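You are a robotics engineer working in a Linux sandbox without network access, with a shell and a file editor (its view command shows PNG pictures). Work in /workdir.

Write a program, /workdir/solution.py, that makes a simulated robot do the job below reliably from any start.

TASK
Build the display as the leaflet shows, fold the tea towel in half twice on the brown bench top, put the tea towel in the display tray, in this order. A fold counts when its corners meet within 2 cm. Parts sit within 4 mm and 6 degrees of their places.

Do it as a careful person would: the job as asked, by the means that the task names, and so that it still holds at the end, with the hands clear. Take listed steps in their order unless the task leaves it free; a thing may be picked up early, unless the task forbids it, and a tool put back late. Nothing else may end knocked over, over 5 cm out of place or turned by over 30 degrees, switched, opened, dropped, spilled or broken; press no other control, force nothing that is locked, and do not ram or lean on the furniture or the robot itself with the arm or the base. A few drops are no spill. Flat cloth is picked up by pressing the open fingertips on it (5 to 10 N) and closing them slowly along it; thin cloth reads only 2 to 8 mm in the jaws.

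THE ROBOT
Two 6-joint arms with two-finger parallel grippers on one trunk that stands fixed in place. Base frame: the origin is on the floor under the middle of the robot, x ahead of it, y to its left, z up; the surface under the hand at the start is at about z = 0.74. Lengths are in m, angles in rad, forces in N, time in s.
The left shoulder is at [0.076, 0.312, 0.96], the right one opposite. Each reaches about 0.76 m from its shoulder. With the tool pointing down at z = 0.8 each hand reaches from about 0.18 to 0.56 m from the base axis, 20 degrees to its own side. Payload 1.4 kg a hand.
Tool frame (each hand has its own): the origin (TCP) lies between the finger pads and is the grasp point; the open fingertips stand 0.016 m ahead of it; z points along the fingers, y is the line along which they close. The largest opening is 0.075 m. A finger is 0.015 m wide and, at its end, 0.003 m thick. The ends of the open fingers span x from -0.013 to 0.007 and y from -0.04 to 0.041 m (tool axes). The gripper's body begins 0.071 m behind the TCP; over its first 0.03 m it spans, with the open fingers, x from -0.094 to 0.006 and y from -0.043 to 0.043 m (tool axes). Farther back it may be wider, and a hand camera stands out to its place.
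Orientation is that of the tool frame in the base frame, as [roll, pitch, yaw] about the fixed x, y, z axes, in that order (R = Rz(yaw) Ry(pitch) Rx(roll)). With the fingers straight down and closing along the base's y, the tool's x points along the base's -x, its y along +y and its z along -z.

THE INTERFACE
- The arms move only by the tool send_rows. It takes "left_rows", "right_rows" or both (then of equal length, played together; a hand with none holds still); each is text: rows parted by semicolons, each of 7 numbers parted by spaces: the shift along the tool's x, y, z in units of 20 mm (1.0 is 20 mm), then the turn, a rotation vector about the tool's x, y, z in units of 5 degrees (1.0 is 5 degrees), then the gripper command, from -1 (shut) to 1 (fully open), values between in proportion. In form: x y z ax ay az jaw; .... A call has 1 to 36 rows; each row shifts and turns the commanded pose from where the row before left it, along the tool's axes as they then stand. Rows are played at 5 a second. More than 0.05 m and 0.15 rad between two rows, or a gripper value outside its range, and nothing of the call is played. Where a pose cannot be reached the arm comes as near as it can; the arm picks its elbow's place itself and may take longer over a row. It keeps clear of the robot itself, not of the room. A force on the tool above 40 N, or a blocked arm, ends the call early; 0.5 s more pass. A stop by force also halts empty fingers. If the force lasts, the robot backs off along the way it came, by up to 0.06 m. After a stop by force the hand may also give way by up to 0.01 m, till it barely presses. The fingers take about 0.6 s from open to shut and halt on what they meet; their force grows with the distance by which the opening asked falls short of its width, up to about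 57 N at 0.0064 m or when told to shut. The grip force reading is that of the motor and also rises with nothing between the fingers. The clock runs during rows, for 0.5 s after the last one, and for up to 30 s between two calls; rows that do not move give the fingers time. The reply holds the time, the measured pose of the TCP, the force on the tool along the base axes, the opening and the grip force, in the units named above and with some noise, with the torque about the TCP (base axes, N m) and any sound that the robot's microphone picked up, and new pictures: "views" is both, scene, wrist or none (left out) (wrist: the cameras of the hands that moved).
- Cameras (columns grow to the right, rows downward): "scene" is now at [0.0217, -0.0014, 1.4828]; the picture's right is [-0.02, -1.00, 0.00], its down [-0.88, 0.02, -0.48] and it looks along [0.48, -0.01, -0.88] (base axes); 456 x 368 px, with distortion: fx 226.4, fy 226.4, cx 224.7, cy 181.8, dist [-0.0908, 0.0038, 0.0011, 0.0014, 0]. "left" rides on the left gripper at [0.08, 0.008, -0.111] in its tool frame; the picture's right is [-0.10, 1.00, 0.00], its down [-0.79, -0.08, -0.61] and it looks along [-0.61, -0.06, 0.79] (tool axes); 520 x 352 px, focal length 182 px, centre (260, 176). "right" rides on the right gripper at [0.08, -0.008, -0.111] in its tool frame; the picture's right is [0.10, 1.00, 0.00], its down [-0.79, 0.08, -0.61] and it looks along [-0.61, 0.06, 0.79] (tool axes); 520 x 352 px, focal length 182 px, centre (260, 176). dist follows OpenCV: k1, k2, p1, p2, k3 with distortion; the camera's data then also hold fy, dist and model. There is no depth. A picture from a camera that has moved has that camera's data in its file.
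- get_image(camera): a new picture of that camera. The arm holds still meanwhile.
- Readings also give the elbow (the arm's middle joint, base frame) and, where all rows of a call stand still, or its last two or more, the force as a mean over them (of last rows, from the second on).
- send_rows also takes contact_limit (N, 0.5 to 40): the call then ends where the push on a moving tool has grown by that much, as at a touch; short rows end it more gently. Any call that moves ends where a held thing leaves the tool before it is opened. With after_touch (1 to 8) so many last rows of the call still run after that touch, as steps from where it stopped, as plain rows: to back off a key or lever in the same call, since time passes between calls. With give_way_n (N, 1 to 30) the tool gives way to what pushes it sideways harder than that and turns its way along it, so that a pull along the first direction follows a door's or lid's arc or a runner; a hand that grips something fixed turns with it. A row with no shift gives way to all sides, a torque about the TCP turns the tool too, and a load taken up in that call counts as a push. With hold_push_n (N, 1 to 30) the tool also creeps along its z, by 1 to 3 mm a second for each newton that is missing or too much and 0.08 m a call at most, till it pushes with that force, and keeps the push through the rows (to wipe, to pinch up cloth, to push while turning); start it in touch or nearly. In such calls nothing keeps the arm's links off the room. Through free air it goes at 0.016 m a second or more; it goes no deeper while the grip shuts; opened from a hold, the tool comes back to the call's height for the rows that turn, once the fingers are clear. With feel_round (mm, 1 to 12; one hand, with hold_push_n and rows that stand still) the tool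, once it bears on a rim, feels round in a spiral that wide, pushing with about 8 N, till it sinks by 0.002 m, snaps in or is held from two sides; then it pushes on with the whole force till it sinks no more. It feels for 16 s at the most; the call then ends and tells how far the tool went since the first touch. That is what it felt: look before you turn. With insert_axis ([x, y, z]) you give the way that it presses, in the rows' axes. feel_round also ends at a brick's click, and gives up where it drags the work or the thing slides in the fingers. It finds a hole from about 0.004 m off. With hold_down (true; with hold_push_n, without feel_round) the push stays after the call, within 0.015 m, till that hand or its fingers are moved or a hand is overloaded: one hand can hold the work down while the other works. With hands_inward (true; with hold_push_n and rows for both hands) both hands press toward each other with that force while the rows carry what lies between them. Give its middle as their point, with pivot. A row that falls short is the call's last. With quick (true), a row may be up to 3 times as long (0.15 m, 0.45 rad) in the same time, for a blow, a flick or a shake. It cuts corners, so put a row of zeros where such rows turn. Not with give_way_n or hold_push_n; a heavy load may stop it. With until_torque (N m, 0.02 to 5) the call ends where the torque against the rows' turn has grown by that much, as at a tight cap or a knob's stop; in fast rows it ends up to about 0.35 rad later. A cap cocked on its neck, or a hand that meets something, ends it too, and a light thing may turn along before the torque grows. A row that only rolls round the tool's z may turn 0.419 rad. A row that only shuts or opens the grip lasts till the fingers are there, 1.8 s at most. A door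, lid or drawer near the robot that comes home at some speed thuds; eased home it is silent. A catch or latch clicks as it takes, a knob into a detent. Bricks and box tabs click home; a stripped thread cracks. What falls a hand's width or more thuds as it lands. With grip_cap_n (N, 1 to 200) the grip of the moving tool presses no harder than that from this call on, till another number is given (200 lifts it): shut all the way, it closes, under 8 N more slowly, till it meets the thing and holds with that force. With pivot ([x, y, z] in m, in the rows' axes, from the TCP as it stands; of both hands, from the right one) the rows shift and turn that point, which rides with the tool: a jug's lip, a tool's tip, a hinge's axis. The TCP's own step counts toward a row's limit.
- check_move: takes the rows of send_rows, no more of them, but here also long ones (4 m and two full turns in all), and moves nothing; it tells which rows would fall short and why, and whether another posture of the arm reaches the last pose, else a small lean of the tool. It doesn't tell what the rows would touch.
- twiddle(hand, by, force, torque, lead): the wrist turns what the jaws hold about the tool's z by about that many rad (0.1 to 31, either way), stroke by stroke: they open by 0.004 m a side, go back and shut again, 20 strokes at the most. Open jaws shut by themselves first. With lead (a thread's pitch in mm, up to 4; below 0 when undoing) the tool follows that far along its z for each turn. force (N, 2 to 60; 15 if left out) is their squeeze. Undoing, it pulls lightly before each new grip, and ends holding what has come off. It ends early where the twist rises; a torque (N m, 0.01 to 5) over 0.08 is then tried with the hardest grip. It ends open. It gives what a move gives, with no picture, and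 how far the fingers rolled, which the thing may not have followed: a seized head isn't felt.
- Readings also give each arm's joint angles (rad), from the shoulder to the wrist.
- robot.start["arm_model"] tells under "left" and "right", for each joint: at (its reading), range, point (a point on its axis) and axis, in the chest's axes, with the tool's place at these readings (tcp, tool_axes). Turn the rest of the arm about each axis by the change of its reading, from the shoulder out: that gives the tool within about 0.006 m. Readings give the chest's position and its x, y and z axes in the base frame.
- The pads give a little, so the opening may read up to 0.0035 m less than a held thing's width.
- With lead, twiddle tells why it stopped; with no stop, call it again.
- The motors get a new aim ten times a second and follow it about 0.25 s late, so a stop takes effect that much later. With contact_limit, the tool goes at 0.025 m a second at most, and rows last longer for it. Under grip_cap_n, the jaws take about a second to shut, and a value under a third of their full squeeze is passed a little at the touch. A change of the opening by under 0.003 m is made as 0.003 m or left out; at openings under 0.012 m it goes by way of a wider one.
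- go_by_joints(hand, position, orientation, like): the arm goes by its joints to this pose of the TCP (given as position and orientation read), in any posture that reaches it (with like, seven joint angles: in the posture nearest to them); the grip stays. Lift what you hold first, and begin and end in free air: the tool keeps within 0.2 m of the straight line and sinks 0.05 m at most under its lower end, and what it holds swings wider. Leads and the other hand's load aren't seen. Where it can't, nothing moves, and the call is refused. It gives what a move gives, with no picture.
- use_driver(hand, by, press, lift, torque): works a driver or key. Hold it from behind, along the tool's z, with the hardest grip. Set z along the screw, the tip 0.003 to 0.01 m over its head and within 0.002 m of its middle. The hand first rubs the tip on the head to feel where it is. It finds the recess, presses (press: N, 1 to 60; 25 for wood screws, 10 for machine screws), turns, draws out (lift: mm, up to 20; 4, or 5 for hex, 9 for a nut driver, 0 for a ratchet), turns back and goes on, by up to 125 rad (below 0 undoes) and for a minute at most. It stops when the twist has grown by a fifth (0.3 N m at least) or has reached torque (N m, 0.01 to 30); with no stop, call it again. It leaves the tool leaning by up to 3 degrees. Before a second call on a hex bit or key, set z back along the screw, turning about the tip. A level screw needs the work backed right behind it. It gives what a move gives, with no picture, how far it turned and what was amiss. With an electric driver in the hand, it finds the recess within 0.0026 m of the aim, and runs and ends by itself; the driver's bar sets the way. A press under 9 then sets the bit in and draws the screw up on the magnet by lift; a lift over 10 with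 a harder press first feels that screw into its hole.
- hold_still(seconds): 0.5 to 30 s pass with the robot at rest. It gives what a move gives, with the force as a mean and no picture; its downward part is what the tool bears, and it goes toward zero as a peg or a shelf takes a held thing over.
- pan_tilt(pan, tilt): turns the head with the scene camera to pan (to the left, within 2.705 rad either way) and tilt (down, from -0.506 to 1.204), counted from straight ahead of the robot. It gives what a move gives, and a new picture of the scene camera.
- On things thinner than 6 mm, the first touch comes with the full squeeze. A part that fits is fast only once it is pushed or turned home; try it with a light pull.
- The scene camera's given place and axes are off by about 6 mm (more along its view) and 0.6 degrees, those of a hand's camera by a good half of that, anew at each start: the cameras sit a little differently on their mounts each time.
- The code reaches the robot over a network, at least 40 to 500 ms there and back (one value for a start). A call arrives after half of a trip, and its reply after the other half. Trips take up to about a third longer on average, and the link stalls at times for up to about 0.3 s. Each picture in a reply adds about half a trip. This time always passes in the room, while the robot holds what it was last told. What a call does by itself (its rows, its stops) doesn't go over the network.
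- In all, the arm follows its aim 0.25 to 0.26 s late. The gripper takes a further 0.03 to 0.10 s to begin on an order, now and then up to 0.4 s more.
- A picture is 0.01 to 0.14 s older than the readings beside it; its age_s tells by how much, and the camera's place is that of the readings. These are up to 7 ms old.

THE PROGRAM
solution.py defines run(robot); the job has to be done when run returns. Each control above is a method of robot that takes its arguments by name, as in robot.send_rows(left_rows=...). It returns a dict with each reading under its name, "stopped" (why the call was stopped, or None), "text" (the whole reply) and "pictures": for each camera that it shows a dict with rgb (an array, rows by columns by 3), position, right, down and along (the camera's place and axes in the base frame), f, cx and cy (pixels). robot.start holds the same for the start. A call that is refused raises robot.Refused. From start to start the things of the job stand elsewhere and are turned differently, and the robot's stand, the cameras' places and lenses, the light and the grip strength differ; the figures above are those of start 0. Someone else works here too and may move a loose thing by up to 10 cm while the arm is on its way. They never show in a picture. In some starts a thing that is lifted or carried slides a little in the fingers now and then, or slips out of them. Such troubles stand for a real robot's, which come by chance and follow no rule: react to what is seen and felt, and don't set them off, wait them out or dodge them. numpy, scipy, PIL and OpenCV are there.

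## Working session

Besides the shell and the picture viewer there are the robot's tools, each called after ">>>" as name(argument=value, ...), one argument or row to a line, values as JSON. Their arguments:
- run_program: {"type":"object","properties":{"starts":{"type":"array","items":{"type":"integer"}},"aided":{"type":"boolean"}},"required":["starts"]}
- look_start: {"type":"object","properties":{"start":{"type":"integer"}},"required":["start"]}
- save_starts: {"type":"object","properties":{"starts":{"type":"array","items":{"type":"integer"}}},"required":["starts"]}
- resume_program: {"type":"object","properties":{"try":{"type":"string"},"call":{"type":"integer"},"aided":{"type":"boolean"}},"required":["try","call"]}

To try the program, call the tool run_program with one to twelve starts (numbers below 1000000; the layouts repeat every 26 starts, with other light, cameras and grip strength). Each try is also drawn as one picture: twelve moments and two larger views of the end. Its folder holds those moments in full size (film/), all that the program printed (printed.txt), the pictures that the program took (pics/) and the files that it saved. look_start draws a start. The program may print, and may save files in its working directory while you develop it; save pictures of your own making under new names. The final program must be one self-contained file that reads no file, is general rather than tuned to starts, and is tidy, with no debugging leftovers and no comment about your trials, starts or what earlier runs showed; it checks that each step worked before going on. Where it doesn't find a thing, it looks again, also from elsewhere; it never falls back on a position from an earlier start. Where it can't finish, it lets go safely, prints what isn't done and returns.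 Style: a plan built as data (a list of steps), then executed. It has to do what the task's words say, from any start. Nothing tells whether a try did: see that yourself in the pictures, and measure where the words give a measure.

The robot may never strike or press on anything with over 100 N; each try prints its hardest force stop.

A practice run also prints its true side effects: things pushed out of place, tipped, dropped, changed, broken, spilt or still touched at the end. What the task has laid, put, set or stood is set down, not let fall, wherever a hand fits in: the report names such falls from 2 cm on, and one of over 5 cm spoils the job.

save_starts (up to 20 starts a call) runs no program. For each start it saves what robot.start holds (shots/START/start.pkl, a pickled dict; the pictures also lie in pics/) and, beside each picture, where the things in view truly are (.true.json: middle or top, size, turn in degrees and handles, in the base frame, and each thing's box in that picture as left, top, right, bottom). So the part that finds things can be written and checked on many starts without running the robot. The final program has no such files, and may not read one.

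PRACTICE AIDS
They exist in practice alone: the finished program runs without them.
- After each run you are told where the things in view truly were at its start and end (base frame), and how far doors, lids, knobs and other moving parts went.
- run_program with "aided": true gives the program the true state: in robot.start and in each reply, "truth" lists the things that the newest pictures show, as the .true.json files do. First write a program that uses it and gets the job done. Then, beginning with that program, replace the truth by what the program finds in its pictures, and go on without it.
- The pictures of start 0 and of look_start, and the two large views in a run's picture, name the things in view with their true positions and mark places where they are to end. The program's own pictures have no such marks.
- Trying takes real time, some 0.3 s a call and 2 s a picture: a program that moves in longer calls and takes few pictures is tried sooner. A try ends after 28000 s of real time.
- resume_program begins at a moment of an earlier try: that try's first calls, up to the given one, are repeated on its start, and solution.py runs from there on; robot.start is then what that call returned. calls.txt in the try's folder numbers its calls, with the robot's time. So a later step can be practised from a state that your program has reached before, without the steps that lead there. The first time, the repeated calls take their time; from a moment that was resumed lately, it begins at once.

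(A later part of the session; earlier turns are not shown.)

```bash
cd /workdir && cat src/k_survey.py src/l_grasps.py src/m_hands.py src/z_main.py
```

```text
CALIBRATION_VIEWS = [(0.3, 0, 0.6), (0.27, 0.9, 0.35), (0.27, 0, -0.15), (0.27, -0.9, 0.35), (0.24, 0, 0.2)]
BLOCK_PLACES = (0.05, -0.06, -0.015)


class Surveyor(Mover):
    """Looks for things and keeps track of them."""

    def look(self, camera, things):
        """Takes a picture and returns those of the things that it confirms."""
        view = self.world.picture(camera)
        return [thing for thing in things if self.world.see(view, thing)]

    def calibrate_cameras(self):
        self.rig.set_jaws({side: OPENING for side in SIDE})
        for side in SIDE:
            self.park(side)
            for turn in (0.3, -0.6, 0.9, None):
                if self.world.sight_fingertips(side):
                    break
                if turn is None:
                    raise Trouble(f"the {side} fingertips cannot be made out")
                self.go(side, self.arm[side].tool @ pose(R=rx(turn * 0.5) @ ry(0.1)))

    def fill_block(self, view):
        """Tells the block's ends apart by the hoop, and puts the hoop and the posts in their holes."""
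        world, block = self.world, self.world.block
        scores = [rate(view, HOOP, block.T @ pose([s * BLOCK_PLACES[0], 0, 0.004]), np.zeros((1, 6)), [], 1.2)[0]
                  for s in (1, -1)]
        if scores[1] > scores[0]:
            block.reset(None, block.T @ pose(R=rz(np.pi)), STANDING)
        for thing, x in zip([world.hoop, *world.posts], BLOCK_PLACES):
            thing.put(block, block.T @ pose([x, 0, 0.004]), SEATED, SEATED)

    def find_missing(self, view):
        world = self.world
        if world.towel is None and not world.find_towel(view):
            return
        middle = np.r_[(world.towel.min(0) + world.towel.max(0)) / 2, BENCH_Z]
        if not world.leaflet.known:
            behind = lattice((0.28, 0.46), (-0.08, 0.08), (0.133, 0.133), (3, 3, 1)) + middle
            world.find(view, world.leaflet, middle, 1.0, seeds=behind)
        for thing in (world.tray, world.block, world.sign, world.label):
            if not thing.known and world.find(view, thing, middle, 0.72) and thing is world.block:
                self.fill_block(view)
        if world.tray.known:
            world.orient_tray(view)

    def missing(self):
        return [thing.name for thing in self.world.things[1:] if not thing.known] + ["towel"] * (self.world.towel is None)

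    def survey(self):
        """Finds everything with the head, or else with the hands' cameras."""
        world = self.world
        for pan in (0.0, 0.3, -0.3):
            self.find_missing(world.turn_head(pan, 1.1))
            if not self.missing():
                break
        if pan:
            world.turn_head(0.0, 1.1)
        for side in SIDE:
            for y in (0.45, 0.25) if self.missing() else ():
                for T in self.viewpoints(side, np.array([0.45, -SIDE[side] * y, BENCH_Z]), [(0.42, 0, 0.3)]):
                    self.go(side, T)
                    self.find_missing(world.picture(side))
        if self.missing():
            raise Trouble("not found: " + ", ".join(self.missing()))

    def calibrate_arm(self, side):
        """Looks at the things on one side from several postures, which shows the joints' offsets."""
        world = self.world
        things = [world.tray] if side == "right" else [world.block, world.sign, world.label, world.hoop, *world.posts]
        target = np.mean([thing.middle for thing in things[:4]], 0)
        good = 0
        for T in self.viewpoints(side, target, CALIBRATION_VIEWS):
            self.go(side, T)
            view = world.picture(side)
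            seen = [thing for thing in things if world.see(view, thing)]
            good += bool(seen)
            if world.tray in seen:
                world.orient_tray(view)
        if good < 2:
            raise Trouble(f"the {side} camera recognises too little")

    def confirm(self, camera, thing):
        """Makes sure in a new picture that a thing is where it is believed, or finds it close by."""
        world, view = self.world, self.world.picture(camera)
        hosts = [thing]
        while isinstance(hosts[0].parent, Thing):
            hosts.insert(0, hosts[0].parent)
        seen = [world.see(view, host) for host in hosts]
        if seen[0] is False and hosts[0].parent is None and not seen[-1]:
            before = hosts[0].T
            if world.find(view, hosts[0], hosts[0].middle, 0.16):
                if hosts[0] is not world.tray and hosts[0].T[:3, 0] @ before[:3, 0] < 0:
                    hosts[0].put(None, hosts[0].T @ pose(R=rz(np.pi)), STANDING, STANDING)
                seen = [world.see(view, host) for host in hosts]
        if seen[-1] is False:
            raise Trouble(f"the {thing.name} is not where it was")

    def locate(self, thing):
        """Makes sure with the head's camera, or else with a hand's, where a thing is."""
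        try:
            self.confirm("scene", thing)
        except Trouble:
            side = "left" if thing.middle[1] > -0.1 else "right"
            self.make_way(OTHER[side], thing.middle)
            for T in islice(self.viewpoints(side, thing.middle, CALIBRATION_VIEWS), 1):
                self.go(side, T)
            self.confirm(side, thing)


PAD = 0.011
X_AXIS, Y_AXIS = np.eye(3)[:2]


class Grasp:
    """A way to hold a shape: the tool's pose in the shape's frame, the width held, and how awkward it is."""

    def __init__(self, T, width, cost=0.0):
        self.T, self.width, self.cost = T, width, cost
        self.aim, self.opening = T, min(OPENING, width + 0.026)

    def askew(self, angle):
        """This grasp begun at an angle, for a thing that turns into it as the fingers shut."""
        grasp = Grasp(self.T, self.width, self.cost + 1.5 + abs(angle))
        grasp.aim, grasp.opening = pose(R=rz(angle)) @ self.T, 0.06
        return grasp


def fan(point, closing, approach, tilts, width, cost):
    """Grasps with the pads at a point and the camera to either side, tilted (degrees) about the closing line."""
    out = []
    for y in (closing, -closing):
        for tilt in np.radians(tilts):
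            z = rot(-y * tilt) @ approach
            T = pose(point - z * PAD, np.column_stack([np.cross(y, z), y, z]))
            out.append(Grasp(T, width, cost + 0.3 * (tilt - 0.05) ** 2))
    return out


def board_grasps(thickness, height, aside):
    """Across a board's faces from above, and across its height for when it lies flat."""
    out = [g for x in (0, -aside, aside)
           for g in fan((x, 0, height - 0.016), Y_AXIS, -UP, range(-45, 76, 15), thickness, 0.5 * bool(x))]
    return out + [g for x in (-aside, aside) for s in (-1, 1)
                  for g in fan((x, s * (thickness / 2 - 0.008), height / 2), UP, s * Y_AXIS, range(-30, 46, 15), height, 1.0)]


def all_grasps():
    label = board_grasps(0.012, 0.046, 0.022) + fan((0, 0, 0.03), X_AXIS, -UP, range(-30, 76, 15), 0.07, 2.0)
    post = [g for a in np.arange(12) * np.pi / 12 for z, tilts in ((0.097, (0, 30, 50, 70, 90, -90)), (0.06, (-55,)))
            for g in fan((0, 0, z), rz(a) @ X_AXIS, -UP, tilts, 2 * DOWEL, 0.0)]
    hoop = fan((0, 0, 0.057), X_AXIS, -UP, range(-90, 91, 15), 0.062, 0.4)
    for a in np.radians(np.arange(-90, 91, 22.5)):
        hoop += fan(UP * 0.057 + ry(a) @ UP * 0.016, Y_AXIS, -ry(a) @ UP, (-20, 0, 20), 0.008, 0.15 * a * a)
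    hoop += [g.askew(angle) for g in hoop if g.cost < 0.3 for angle in (-0.6, -0.35, 0.35, 0.6)]
    grasps = {LABEL: label, SIGN: board_grasps(0.02, 0.05, 0.035), POST: post, HOOP: hoop}
    return {shape: sorted((g for g in some if clearance(placed(PALM, g.T), placed(shape.solids, pose())) > 0.005),
                          key=lambda g: g.cost) for shape, some in grasps.items()}


GRASPS = all_grasps()
TRAY_GRASPS = [g for point, closing, width in
               [((x, y, 0.018), X_AXIS, 0.006) for x in (-0.1145, 0.1145) for y in (-0.08, 0, 0.07)]
               + [((x, -0.159, 0.018), Y_AXIS, 0.006) for x in (-0.05, 0.05)]
               for g in fan(point, closing, -UP, range(-30, 46, 15), width, 0.0)]


GRIPPED = spread(np.array([2.5, 0.4, 2.5]), np.array([1.2, 2.5, 1.2]))
SLIDING = spread(np.array([5, 0.4, 6]), np.array([2, 9, 2]))
LOOSE = 0.012


class Handler(Surveyor):
    """Picks things up, hands them over and sets them down."""

    def holder(self, thing):
        return next((side for side in SIDE if thing in self.held(side)), None)

    def can_hold(self, side, thing, grasp, T, margin=0.007, leaving=False):
        """Whether a hand can come to a thing at T for this grasp, or else leave it there."""
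        G, width = (grasp.T, min(OPENING, grasp.width + LOOSE)) if leaving else (grasp.aim, grasp.opening)
        poses = [drawn_back(T @ G, back) for back in (0, 0.04)]
        if min(self.arm[side].ease(P) for P in poses) < 0.1 * self.care:
            return False
        obstacles = self.obstacles(side, [thing], other_arm=False)
        return all(self.fits(side, P, obstacles, margin, width=width, load=False) for P in poses)

    def can_lift(self, side, T, height):
        return self.arm[side].ease(shifted(T, UP * height)) > 0.03

    def grip(self, side, thing, grasp):
        """Shuts the fingers on a thing, which from then on rides with the hand."""
        arm = self.arm[side]
        self.rig.set_jaws({side: 0.0}, rows=2 + int((grasp.opening - grasp.width) / 0.008))
        if not -0.005 < arm.width - grasp.width < 0.004:
            self.let_go(side, grasp.opening)
            raise Trouble(f"the {side} hand missed the {thing.name}")
        G = grasp.T @ inv(thing.T @ grasp.aim) @ arm.tool
        R = G[:3, :3]
        axis = np.cross(R[:, 1], grasp.T[:3, 1])
        G = pose(G[:3, 3] - grasp.T[:3, 1] * ((G[:3, 3] - grasp.T[:3, 3]) @ grasp.T[:3, 1]), rot(axis) @ R)
        T, pads = arm.tool @ inv(G), apply(arm.tool, UP * PAD)
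        thing.put(arm.hand, T, *(doubt_about(pads, arm.tool[:3, :3], doubt, T) for doubt in (GRIPPED, SLIDING)))
        arm.holding = arm.width

    def open_hand(self, side, opening=OPENING, rows=1):
        for _ in range(3):
            if abs(self.arm[side].width - opening) < 0.004 or self.rig.set_jaws({side: opening}, rows, 4 - rows // 2):
                return

    def let_go(self, side, opening, back=0.05):
        """Opens the fingers and draws the hand away from where it held."""
        arm = self.arm[side]
        self.open_hand(side, opening, 4)
        self.rig.move(side, drawn_back(arm.tool, back), 0.012, free=arm.aim_known)

    def come_to(self, side, thing, grasp):
        """Brings the open fingers round a thing, watching it on the way."""
        arm = self.arm[side]
        self.open_hand(side, grasp.opening)
        for _ in range(3):
            before = thing.T
            self.go(side, self.stand_off(side, before @ grasp.aim, 0.07))
            self.confirm(side, thing)
            if gap(before, thing.T)[0] < 0.015:
                break
        if not self.fits(side, thing.T @ grasp.aim, self.obstacles(side, [thing], False), 0, 0, width=grasp.opening):
            raise Trouble(f"the {thing.name} is not to be had this way")
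        self.rig.move(side, drawn_back(thing.T @ grasp.aim, 0.035), 0.012)
        self.confirm(side, thing)
        self.rig.settle({side: drawn_back(thing.T @ grasp.aim, 0.035)}, 0.0015 if grasp.opening < OPENING else 0.0007)
        self.rig.move(side, thing.T @ grasp.aim, 0.008)
        self.rig.settle({side: thing.T @ grasp.aim}, 0.0015, 2)

    def stand_off(self, side, T, farthest):
        """The pose drawn back along the fingers, as far as there is room."""
        obstacles = self.obstacles(side)
        poses = [drawn_back(T, back) for back in np.arange(farthest, 0.04, -0.01)]
        return next((P for P in poses if self.fits(side, P, obstacles, 0.006)), drawn_back(T, 0.04))

    def pick(self, side, thing, grasp):
        arm, height = self.arm[side], 0.04
        self.make_way(OTHER[side], thing.middle)
        self.come_to(side, thing, grasp)
        self.grip(side, thing, grasp)
        self.rig.move(side, shifted(arm.tool, UP * height), 0.006)
        self.check_hold(side, thing)

    def check_hold(self, side, thing):
        """Makes sure that a thing is still in the fingers, and sees how it sits there."""
        if self.arm[side].width < self.arm[side].holding - 0.004:
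            raise Trouble(f"the {thing.name} has left the fingers")
        self.look(side, [thing])

    def carry_to(self, side, thing, T):
        self.go(side, T @ inv(thing.local))
        self.check_hold(side, thing)

    def set_down(self, side, thing, T):
        arm = self.arm[side]
        self.make_way(OTHER[side], T[:3, 3])
        self.carry_to(side, thing, shifted(T, UP * 0.03))
        self.rig.move(side, shifted(T, UP * 0.008) @ inv(thing.local), 0.008)
        self.rig.settle({side: shifted(T, UP * 0.008) @ inv(thing.local)}, 0.0015, 2)
        self.rig.move(side, shifted(T, -UP * 0.006) @ inv(thing.local), 0.003, free=False)
        T, opening = shifted(T, (thing.T - T)[:3, 3] * (1, 1, 0)), min(OPENING, arm.width + 0.026)
        thing.put(None, T, *(doubt_about(T[:3, 3], np.eye(3), doubt, T) for doubt in (UNEVEN, STANDING + UNEVEN)))
        self.let_go(side, opening)
        self.look(side, [thing])

    def hands_clear(self, given, taken, margin):
        """Whether the right hand can come to, and the left one leave, a thing that both hold in these ways."""
        stages = ((0, given.width, 0, taken.opening), (0, given.opening, 0, taken.width),
                  (0, given.width, 0.035, taken.opening), (0.035, given.opening, 0, taken.width))
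        return all(clearance(hand_solids("left", drawn_back(given.T, a), wa),
                             hand_solids("right", drawn_back(taken.T, b), wb), margin) >= margin for a, wa, b, wb in stages)

    def meeting(self, thing, given, taken):
        """A pose in the air at which a thing can pass from the left hand to the right one, or None."""
        grasps, rated = {"left": given, "right": taken}, []
        for k, R in enumerate(Rotation.random(600, 0).as_matrix()):
            T = pose(np.array([0.34 + 0.04 * (k % 3), 0, 0.88 + 0.04 * (k % 2)]) - R @ thing.shape.middle, R)
            if all(self.arm[side].ease(T @ g.T) > 0.15 * self.care for side, g in grasps.items()):
                rated.append((sum(self.arm[side].comfort(T @ g.T) for side, g in grasps.items()) + 0.1 * R[2, 2], T))
        for _, T in sorted(rated, key=lambda entry: -entry[0])[:6]:
            if all(self.can_hold(side, thing, g, T, 0.025) for side, g in grasps.items()):
                left, right = (self.arm[s].solids(self.arm[s].solve(T @ g.T), g.opening) for s, g in grasps.items())
                if min(clearance(left[-4:], right), clearance(left, right[-4:])) > 0.012 + 0.013 * self.care:
                    return T
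        return None

    def hand_over(self, thing, taken, T):
        """Passes a thing from the left hand to the right one."""
        left = self.arm["left"]
        self.make_way("right", T[:3, 3])
        self.carry_to("left", thing, T)
        opening = min(OPENING, left.width + 0.026)
        self.come_to("right", thing, taken)
        self.grip("right", thing, taken)
        self.let_go("left", opening, 0.06)
        self.check_hold("right", thing)


def make_plan(job):
    world = job.world
    tray, sign = world.tray, world.sign
    holes = [Socket(tray, (x, RAIL_Y, RAIL_Z), POST_DEPTH) for x in (HOLE_X, -HOLE_X)]
    return [
        ("calibrate the hand cameras", job.calibrate_cameras),
        ("find the things", job.survey),
        ("calibrate the left arm", job.calibrate_arm, "left"),
        ("calibrate the right arm", job.calibrate_arm, "right"),
        ("set the tray up for building", lambda: job.move_tray(job.building_place())),
        ("fit the label", job.fit, world.label, Socket(tray, (0, RAIL_Y, RAIL_Z), LABEL_DEPTH)),
        ("fit the first post", job.fit, world.posts[0], holes[0]),
        ("fit the second post", job.fit, world.posts[1], holes[1]),
        ("fit the sign", job.fit, sign, Socket(tray, (0, RAIL_Y, RAIL_Z - POST_DEPTH + 0.11), SIGN_DEPTH)),
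        ("fit the hoop", job.fit, world.hoop, Socket(sign, (0, 0, 0.05), HOOP_DEPTH)),
    ]


Job = Builder


def carry_out(job, entry):
    name, action, *arguments = entry
    action(*arguments)
    return True
```

```bash
cd /workdir && cat src/n_display.py exp/harness.py mk.py
```

```text
LABEL_DEPTH, POST_DEPTH, SIGN_DEPTH, HOOP_DEPTH = 0.014, 0.022, 0.02, 0.018
WATCH_VIEWS = [(heading, tilt, aside) for heading in (-0.9, -0.6, -0.3, 0, 0.3, 0.6) for tilt in (1.1, 0.9, 0.7)
               for aside in (-0.5, 0, 0.5)]


# Ways into a tight socket. A part leans so that one corner dips in, slides to the socket's wall and is stood up
# against that. Each way gives that corner and where it first touches (mm along and across), then its stages: the
# lean along and across and the twist (degrees), and the force along, across and up (N).
PEG_WAY = ((0, 6), (0, -4), [(0, 20, 0, 0, 3, -2), (0, 20, 0, 0, 2, -3), (0, 0, 0, 0, 1.2, -3.5)])
WAYS = {
    POST: PEG_WAY,
    HOOP: PEG_WAY,
    SIGN: ((0, 6), (0, 4), [(0, 20, 0, 0, -2.5, -2), (0, 20, 0, 1.5, -1.2, -2), (0, 20, 0, -1.5, -1.2, -2),
                            (0, 0, 0, 0, -1, -4)]),
    LABEL: ((35, 6), (-4, -4), [(7, 20, 3, 3, 2.5, -2), (7, 20, 3, 3, 0.6, -2), (0, 20, 3, 1.5, 0.3, -2.5),
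                                (0, 20, 0, 0, 2, -2), (0, 0, 0, 0, 1.2, -4)]),
}


class Socket:
    """The place of a part: its pose on the thing that takes it, and how deep it goes in there."""

    def __init__(self, host, point, depth):
        self.host, self.local, self.depth = host, pose(np.array(point) - UP * depth), depth
        self.misses = 0

    @property
    def T(self):
        return self.host.T @ self.local


class Entry:
    """One way of a part into its socket: its turn there, and the directions along and across."""

    def __init__(self, socket, shape, turn, along, across):
        self.socket, self.turn, self.axes = socket, pose(R=rz(turn)), np.array([along, across, UP])
        corner, start, stages = WAYS[shape]
        self.corner, self.start = np.array(corner) @ self.axes[:2] / 1000, np.array([*start, 0.0])
        self.leans, self.forces = np.hsplit(np.array(stages, float), 2)

    @property
    def seat(self):
        return self.socket.T @ self.turn

    def pose(self, lean, at):
        """The part's pose at this lean, with its corner so many mm from the socket's mouth."""
        place = self.corner + UP * self.socket.depth + at @ self.axes / 1000
        R = rot(np.cross(*self.axes[:2]) * np.radians(lean[2])) @ rot(np.cross(UP, np.radians(lean) @ self.axes))
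        return self.socket.T @ pose(place, R) @ pose(-self.corner) @ self.turn

    def over(self, height):
        return self.pose(self.leans[0], self.start + UP * height)

    def holds(self, T):
        """Whether a part at T sits in the socket."""
        off = inv(self.seat) @ T
        return np.hypot(*off[:2, 3]) < 0.009 and off[2, 3] < 0.004 and off[2, 2] > np.cos(0.14)

    def reached(self, T):
        """Where the corner is, with the part at T."""
        place = apply(inv(self.socket.T) @ T @ inv(self.turn), self.corner)
        return self.axes @ (place - self.corner - UP * self.socket.depth) * 1000


class Builder(Handler):
    """Moves the tray and fits the parts of the display."""

    def tray_path(self, goal):
        """Poses that slide the tray to a goal, swerving to the right round the towel."""
        tray, towel = self.world.tray, self.world.towel
        start = on_bench(tray.T)
        poses = line(start, goal, 0.012, 0.06)
        edge = towel[:, 1].min() - 0.02
        over = np.array([max(0, apply(T, TRAY.corners)[:, 1].max() - edge) for T in poses])
        first = shifted(start, -Y_AXIS * over[0])
        return line(start, first, 0.012) + [shifted(T, -Y_AXIS * d) for T, d in zip(poses, over)]

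    def move_tray(self, goal):
        tray, arm = self.world.tray, self.arm["right"]
        for _ in range(4):
            self.locate(tray)
            distance, angle = gap(tray.T, goal)
            if distance < 0.02 and angle < 0.1:
                return
            path = self.tray_path(goal)
            for count in (len(path), len(path) * 2 // 3, len(path) // 3):
                poses = [tray.T] + path[:count][::-3]
                rated = [(min(min(arm.ease(T @ g.T) for T in poses), 0.3) - 0.3 * g.cost, g) for g in TRAY_GRASPS]
                grasp = next((g for ease, g in sorted(rated, key=lambda entry: -entry[0])
                              if ease > 0.03 and self.can_hold("right", tray, g, tray.T, 0.008)), None)
                if grasp:
                    self.drag_tray(grasp, goal, count / len(path))
                    break
        raise Trouble("the tray does not get to its place")

    def drag_tray(self, grasp, goal, share):
        tray, arm = self.world.tray, self.arm["right"]
        self.come_to("right", tray, grasp)
        self.rig.set_jaws({"right": 0.0}, rows=5)
        path, G = self.tray_path(goal), inv(on_bench(tray.T)) @ arm.tool
        if arm.width > 0.002:
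            self.rig.follow({"right": [T @ G for T in path[:round(len(path) * share)]]}, free=False)
            tray.put(None, on_bench(arm.tool @ inv(G)), STANDING, STANDING)
        self.let_go("right", grasp.opening, 0.07)
        self.look("right", [tray])

    def building_place(self):
        towel = self.world.towel
        return pose([max(0.36, towel[:, 0].min() + 0.09), towel[:, 1].min() - 0.06 - RAIL_Y, BENCH_Z])

    def entries(self, part, grasp, socket):
        """The entries by which the right hand can bring a part into its socket with this grasp, the best first."""
        arm, count = self.arm["right"], 24 if part.shape is POST else 2
        obstacles = self.obstacles("right", [part], other_arm=False)

        def awkward(turn):
            T = socket.T @ pose(R=rz(turn)) @ grasp.T
            return -arm.comfort(T) - 0.25 * T[1, 2]

        for turn in sorted(np.arange(count) * 2 * np.pi / count, key=awkward)[:8]:
            if not self.can_hold("right", part, grasp, socket.T @ pose(R=rz(turn)), 0.003, True):
                continue
            if part.shape in (POST, HOOP):
                closing = unit(rz(turn) @ grasp.T[:3, 1] * (1, 1, 0))
                ways = [(np.cross(closing, UP), s * closing) for s in (1, -1)]
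            else:
                ways = [(a * X_AXIS, b * Y_AXIS) for a in (1, -1) for b in (1, -1)]
            entries = [Entry(socket, part.shape, turn, *axes) for axes in ways]
            for entry in sorted(entries, key=lambda e: (e.over(0) @ grasp.T)[2, 2] - arm.comfort(e.over(0) @ grasp.T)):
                tools = [entry.pose(lean, -UP * 5) @ grasp.T for lean in np.unique(entry.leans, axis=0)]
                if self.can_lift("right", entry.over(0) @ grasp.T, 0.025) and all(
                        self.fits("right", T, obstacles, 0.004, width=grasp.width, load=False) for T in tools):
                    yield entry

    def holds(self, part, T):
        """The ways in which a part can be picked up from T."""
        sides = [side for side, s in SIDE.items() if s * T[1, 3] < 0.16 or self.care < 0.3]
        holds = [(side, g) for side in sides for g in GRASPS[part.shape]
                 if self.can_lift(side, T @ g.aim, 0.035) and self.can_hold(side, part, g, T)]
        return sorted(holds, key=lambda hold: hold[1].cost - 2 * min(0.25, self.arm[hold[0]].ease(T @ hold[1].aim)))

    def relay_places(self, part, rest):
        """Free poses between the arms at which a part can be set down and taken up again."""
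        near = self.world.towel[:, 0].min() + 0.02 + 0.3 * np.ptp(part.shape.corners, axis=0).max()
        others = [s for thing in self.world.things if thing is not part for s in thing.solids]
        for yaw in np.radians([0, 180, 25, -25, 155, 205, 55, -55, 125, 235, 90, 270]):
            for dx, y in ((0, 0), (0, 0.07), (0, -0.07), (0.06, 0)):
                T = pose([max(0.33, near) + dx, y, BENCH_Z + 0.001], rz(yaw)) @ rest
                if clearance(placed(part.shape.solids, T), others) >= 0.03:
                    yield T

    def way_on(self, part, holds, socket):
        """The best of these holds for getting a part to its socket, and the move that follows it; or None."""
        fitting = cache(lambda grasp: any(self.entries(part, grasp, socket)))
        for side, grasp in holds:
            if side == "right" and (grasp.cost < 0.3 or part.shape in (POST, HOOP)) and fitting(grasp):
                return side, grasp, (self.insert, part, socket)
        if part.shape in (LABEL, SIGN):
            finals = [g for g in GRASPS[part.shape] if g.cost < 0.3 and fitting(g)]
            places = [T for T in self.relay_places(part, pose()) if any(self.can_hold("right", part, g, T) for g in finals)]
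            for side, grasp in holds:
                for T in places:
                    if self.can_hold(side, part, grasp, T, leaving=True) and self.can_lift(side, T @ grasp.T, 0.04):
                        return side, grasp, (self.set_down, side, part, T)
        pairs = [(grasp, final) for side, grasp in holds if side == "left" for final in GRASPS[part.shape]
                 if final.cost < 1.3 and np.linalg.norm((grasp.T - final.T) @ (0, 0, PAD, 1)) > 0.012]
        for margin in (0.015, 0.007):
            for grasp, final in sorted(pairs, key=lambda pair: pair[0].cost + pair[1].cost):
                if fitting(final) and self.hands_clear(grasp, final, margin * max(self.care, 0.4)):
                    T = self.meeting(part, grasp, final)
                    if T is not None:
                        return "left", grasp, (self.hand_over, part, final, T)
        return None

    def fit(self, part, socket):
        """Brings a part from wherever it is into its socket."""
        for _ in range(14):
            side = self.holder(part)
            if not side:
                self.locate(part)
                if part.parent is socket.host:
                    return
            for self.care in (1.0, 0.5, 0.15):
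                holds = [(side, Grasp(inv(part.local), self.arm[side].width))] if side else self.holds(part, part.T)
                way = self.way_on(part, holds, socket)
                if way:
                    break
            else:
                raise Trouble(f"no way to get the {part.name} to its place")
            if side:
                way[2][0](*way[2][1:])
            else:
                self.pick(way[0], part, way[1])
        raise Trouble(f"the {part.name} does not get to its place")

    def watch_poses(self, part, entry):
        """Two poses from which the left camera sees a part over its socket from different sides, the better one last."""
        left, right = self.arm["left"], self.arm["right"]
        tool, mouth = entry.seat @ inv(part.local), entry.seat[:3, 3] + UP * entry.socket.depth
        busy = [s for P in (shifted(tool, UP * 0.03), tool, drawn_back(tool, 0.04))
                for s in right.solids(right.need(P), right.width + LOOSE)]
        fixed = right.solids(right.q, right.width) + [s for thing in self.world.things if thing is not part for s in thing.solids]
        edges = apply(part.T, part.shape.edges[:, :3])
        marks, rated = edges[edges[:, 2] < part.middle[2]], []
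        obstacles, outward = self.obstacles("left") + busy, heading_of(mouth - arm_base("left"))
        for heading, tilt, aside in WATCH_VIEWS:
            poses = (viewpoint(mouth, distance, outward + heading, tilt, aside) for distance in np.arange(0.19, 0.44, 0.04))
            P = next((P for P in poses if self.fits("left", P, obstacles, 0.03)), None)
            if P is None:
                continue
            eye = (P @ left.camera.local)[:3, 3]
            screens = [(s, Q, 0.002) for s, Q in fixed + fingers(P, OPENING)]
            sight = unit(mouth - eye)
            rated.append((0.3 * abs(sight @ right.tool[:3, 1]) + 0.8 * min(-sight[2], 0.45) - 0.1 * abs(aside)
                          - hidden(eye, marks, screens).mean() - 2 * np.linalg.norm(eye - mouth), sight, P))
        if not rated:
            raise Trouble(f"the left camera gets no view of the {part.name}'s place")
        best = max(rated, key=lambda view: view[0])
        other = max(rated, key=lambda view: view[0] + np.linalg.norm(np.cross(view[1], best[1])))
        return [other[2], best[2]][other is best:]

    def insert(self, part, socket):
        arm, world = self.arm["right"], self.world
        entries = list(islice(self.entries(part, Grasp(inv(part.local), arm.width), socket), 1 + socket.misses % 4))
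        entry = entries[socket.misses % 4 % len(entries)]
        display = [thing for thing in world.things if world.tray in (thing, thing.parent)]
        self.make_way("left", socket.T[:3, 3])
        self.open_hand("left")
        self.carry_to("right", part, entry.over(15))
        self.look("right", display)
        for P in self.watch_poses(part, entry):
            self.go("left", P)
            self.look("left", display + [part])
        self.look("right", display + [part])
        home = self.slide_in(part, entry)
        if home:
            world.tray.local = shifted(world.tray.T, (part.T - entry.seat)[:3, 3] * (0.7, 0.7, 0))
            self.rig.move("right", arm.tool, free=False)
        world.belief.forget(world.tray, STANDING / 3, 1.0)
        world.belief.forget(part, part.play / 3, 1.0)
        if not (home and part in self.look_twice(display + [part]) and entry.holds(part.T)):
            socket.misses += 1
            self.rig.move("right", shifted(arm.tool, UP * (0.015 - entry.reached(part.T)[2] / 1000)), 0.003, free=False)
            return
        if part.shape is HOOP:
            self.rig.move("right", pose(part.T[:3, 3], entry.seat[:3, :3]) @ inv(part.local), turn=0.02, free=False)
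        part.put(socket.host, entry.seat, SEATED, SEATED)
        self.let_go("right", arm.width + LOOSE)
        if part not in self.look_twice(display + [part]):
            raise Trouble(f"the {part.name} has not stayed in its place")

    def look_twice(self, things):
        return self.look("right", things) + self.look("left", things)

    def press(self, part, entry, stops):
        """Moves the part through leans, places of its corner and forces there. Returns where the corner gets to."""
        arm, path = self.arm["right"], []
        for lean, at, force in stops:
            T = entry.pose(lean, at)
            corner = apply(T @ inv(entry.turn), entry.corner)
            path.append(arm.pressing(T @ inv(part.local), corner, entry.socket.T[:3, :3] @ (force @ entry.axes)))
        self.rig.track({"right": path}, free=False)
        return entry.reached(part.T)

    def slide_in(self, part, entry):
        """Feels a part into its socket. Returns whether the hand has gone all the way."""
        lean, force, depth = entry.leans[0], -1.5 * UP, entry.socket.depth * 1000
        kept = np.array([part.shape is LABEL, 1, 1])
        self.rig.move("right", entry.over(6) @ inv(part.local), 0.005)
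        self.rig.settle({"right": entry.over(6) @ inv(part.local)}, 0.0015, 2)
        at = self.press(part, entry, [(lean, entry.start + UP * z, force * (z < 0)) for z in (3, 0, -1)])
        for next_lean, next_force in zip(entry.leans, entry.forces):
            count = 3 + int(np.abs(next_lean - lean).max() / 2.5)
            at = self.press(part, entry, [(lean + (next_lean - lean) * k / count, at * kept,
                                           force + (next_force - force) * min(1, k / 3)) for k in range(1, count + 1)])
            lean, force = next_lean, next_force
        for _ in range(4):
            if at[2] < 1 - depth or np.hypot(*at[:2]) > 12:
                break
            before, at = at, self.press(part, entry, [(lean, at * kept - UP * z, -4 * UP) for z in (1, 2, 3)])
            if at[2] > before[2] - 1.5:
                break
        return at[2] < 4 - depth


# ---- development harness ----
import pickle,os,re,glob,traceback
np.set_printoptions(precision=3, suppress=True, linewidth=190)
NAME={'tray':'display tray','post block':'post block','sign':'dark green sign','label':'cream label block','hoop':'little woven hoop','first post':'sign post','second post':'sign post'}
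class Spy:
    def __init__(s,robot,n): s.robot,s.n,s.start,s.Refused,s.pending,s.truth,s.t,s.log=robot,n,robot.start,robot.Refused,None,None,0,[]
    def flush(s):
        if s.pending:
            v,n,cam=s.pending;s.pending=None;w=DEV['job'].world
            s.log.append(dict(n=n,cam=cam,rgb=v.rgb.astype(np.uint8),T=v.T,f=v.f,centre=v.centre,dist=v.dist,truth=s.truth,notes=DEV['notes'],towel=w.towel,
                things={t.name:t.T for t in w.things if t.known},tools={h:(a.tool,a.width) for h,a in w.arm.items()},extra=DEV.pop('extra',None)))
            DEV['notes']=[]
    def __getattr__(s,name):
        def call(**k):
            s.flush();r=getattr(s.robot,name)(**k);s.n+=1;s.t=r.get('time_s',s.t);s.truth=r.get('truth',s.truth)
            if r.get('stopped'): print('  [%d] stopped: %s'%(s.n,str(r['stopped'])[:150]))
            return r
        return call
DEV=dict(notes=[])
def dev_names():
    out={k:v for k,v in globals().items() if isinstance(v,(type,Shape))}
    out['spy']=DEV['spy'];return out
def dev_save():
    names={id(v):k for k,v in dev_names().items()}
    class P(pickle.Pickler):
        def persistent_id(s,o): return names.get(id(o))
    with open('state_%d.pkl'%DEV['spy'].n,'wb') as f: P(f).dump((DEV['job'],DEV['step']))
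def dev_load(path):
    names=dev_names()
    class U(pickle.Unpickler):
        def persistent_load(s,k): return names[k]
    return U(open(path,'rb')).load()
def dev_wrap(cls,name,before=None,after=None):
    f=getattr(cls,name)
    def g(*a,**k):
        if before: before(*a)
        r=f(*a,**k)
        if after: after(r,*a)
        return r
    setattr(cls,name,g)
def dev_err(thing):
    c=[t for t in DEV['spy'].truth or [] if t['name']==NAME.get(thing.name) and 'centre' in t]
    if not c: return ''
    t=min(c,key=lambda t:np.linalg.norm(thing.middle-t['centre']))
    return '%s yaw %.0f tilt %.0f/%s'%(((thing.middle-t['centre'])*1000).round().astype(int),(np.degrees(heading_of(thing.T[:3,0]))-t['yaw']+90)%180-90,np.degrees(np.arccos(min(1,thing.T[2,2]))),t.get('tilt'))
def _pic(v,w,*a): DEV['spy'].pending=(v,DEV['spy'].n,a[0] if isinstance(a[0],str) else 'scene')
dev_wrap(World,'picture',after=_pic);dev_wrap(World,'turn_head',after=_pic)
def _match(r,m,*a): DEV.setdefault('m',[]).append('q%.2f s%.2f n%d'%(m.quality,m.score,m.count))
dev_wrap(Match,'__init__',after=_match)
def _see(r,w,v,t):
    if r is not None: DEV['notes'].append('%s %s %s u%.0f %s'%(t.name,r,'|'.join(DEV.get('m',[])[-2:]),getattr(w.belief,'surprise',0),dev_err(t)))
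    DEV['m']=[]
dev_wrap(World,'see',after=_see)
def _reach(r,e,T):
    if not DEV.setdefault('at',[]) or np.abs(DEV['at'][-1]-r).max()>1e-6: DEV['at'].append(r)
dev_wrap(Entry,'reached',after=_reach)
def _slide(r,*a):
    if CONFIG.get('verbose',1) or not r: print('  ',DEV['spy'].n,r,' '.join('%.0f,%.0f,%.1f'%tuple(o) for o in DEV['at']))
    DEV['at']=[]
dev_wrap(Job,'slide_in',after=_slide)
def _act(name):
    def f(job,*a):
        if CONFIG.get('verbose',1): print(' %d %.0fs %s'%(DEV['spy'].n,DEV['spy'].t,name),*[x if isinstance(x,str) else x.name for x in a if isinstance(x,(str,Thing))])
        dev_save()
    return f
for _n in CONFIG.get('acts','pick set_down hand_over insert drag_tray').split(): dev_wrap(Job,_n,before=_act(_n))
def run(robot):
    res=CONFIG.get('resume');spy=DEV['spy']=Spy(robot,res[1] if res else 0);t0=time.time()
    if res: job,first=dev_load(glob.glob('/workdir/runs/%s*/state_%d.pkl'%res)[0])
    else: job,first=Job(World(spy)),0
    DEV['job']=job;first=CONFIG.get('first',first)
    try:
        if 'experiment' in globals(): DEV['step']=first;return experiment(job)
        plan=make_plan(job)
        for k,step_ in list(enumerate(plan))[first:CONFIG.get('last',99)+1]:
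            if k in CONFIG.get('skip',()): continue
            DEV['step']=k;dev_save()
            if CONFIG.get('verbose',1)>1: print('%d %.0fs == %d %s'%(spy.n,spy.t,k,step_[0]))
            if not carry_out(job,step_): break
            DEV['step']=k+1;dev_save()
    except Exception as e: print(spy.n,repr(e),'<',' < '.join('%s:%d'%(f.name,f.lineno) for f in traceback.extract_tb(e.__traceback__)[::-1][:6]))
    finally:
        spy.flush();pickle.dump(spy.log,open('log.pkl','wb'));print('calls',spy.n,'sim %.0fs real %.0fs'%(spy.t,time.time()-t0))
import sys,glob
src=''.join(open(f).read() for f in sorted(glob.glob('/workdir/src/*.py')))
if sys.argv[1:]==['final']: out=src
else:
    cfg=eval('dict(%s)'%' '.join(sys.argv[1:]))
    out=src+'\nCONFIG=%r\n'%cfg+open('/workdir/exp/harness.py').read()+(open('/workdir/exp/%s.py'%cfg['exp']).read() if 'exp' in cfg else '')
compile(out,'s','exec');open('/workdir/solution.py','w').write(out)
```

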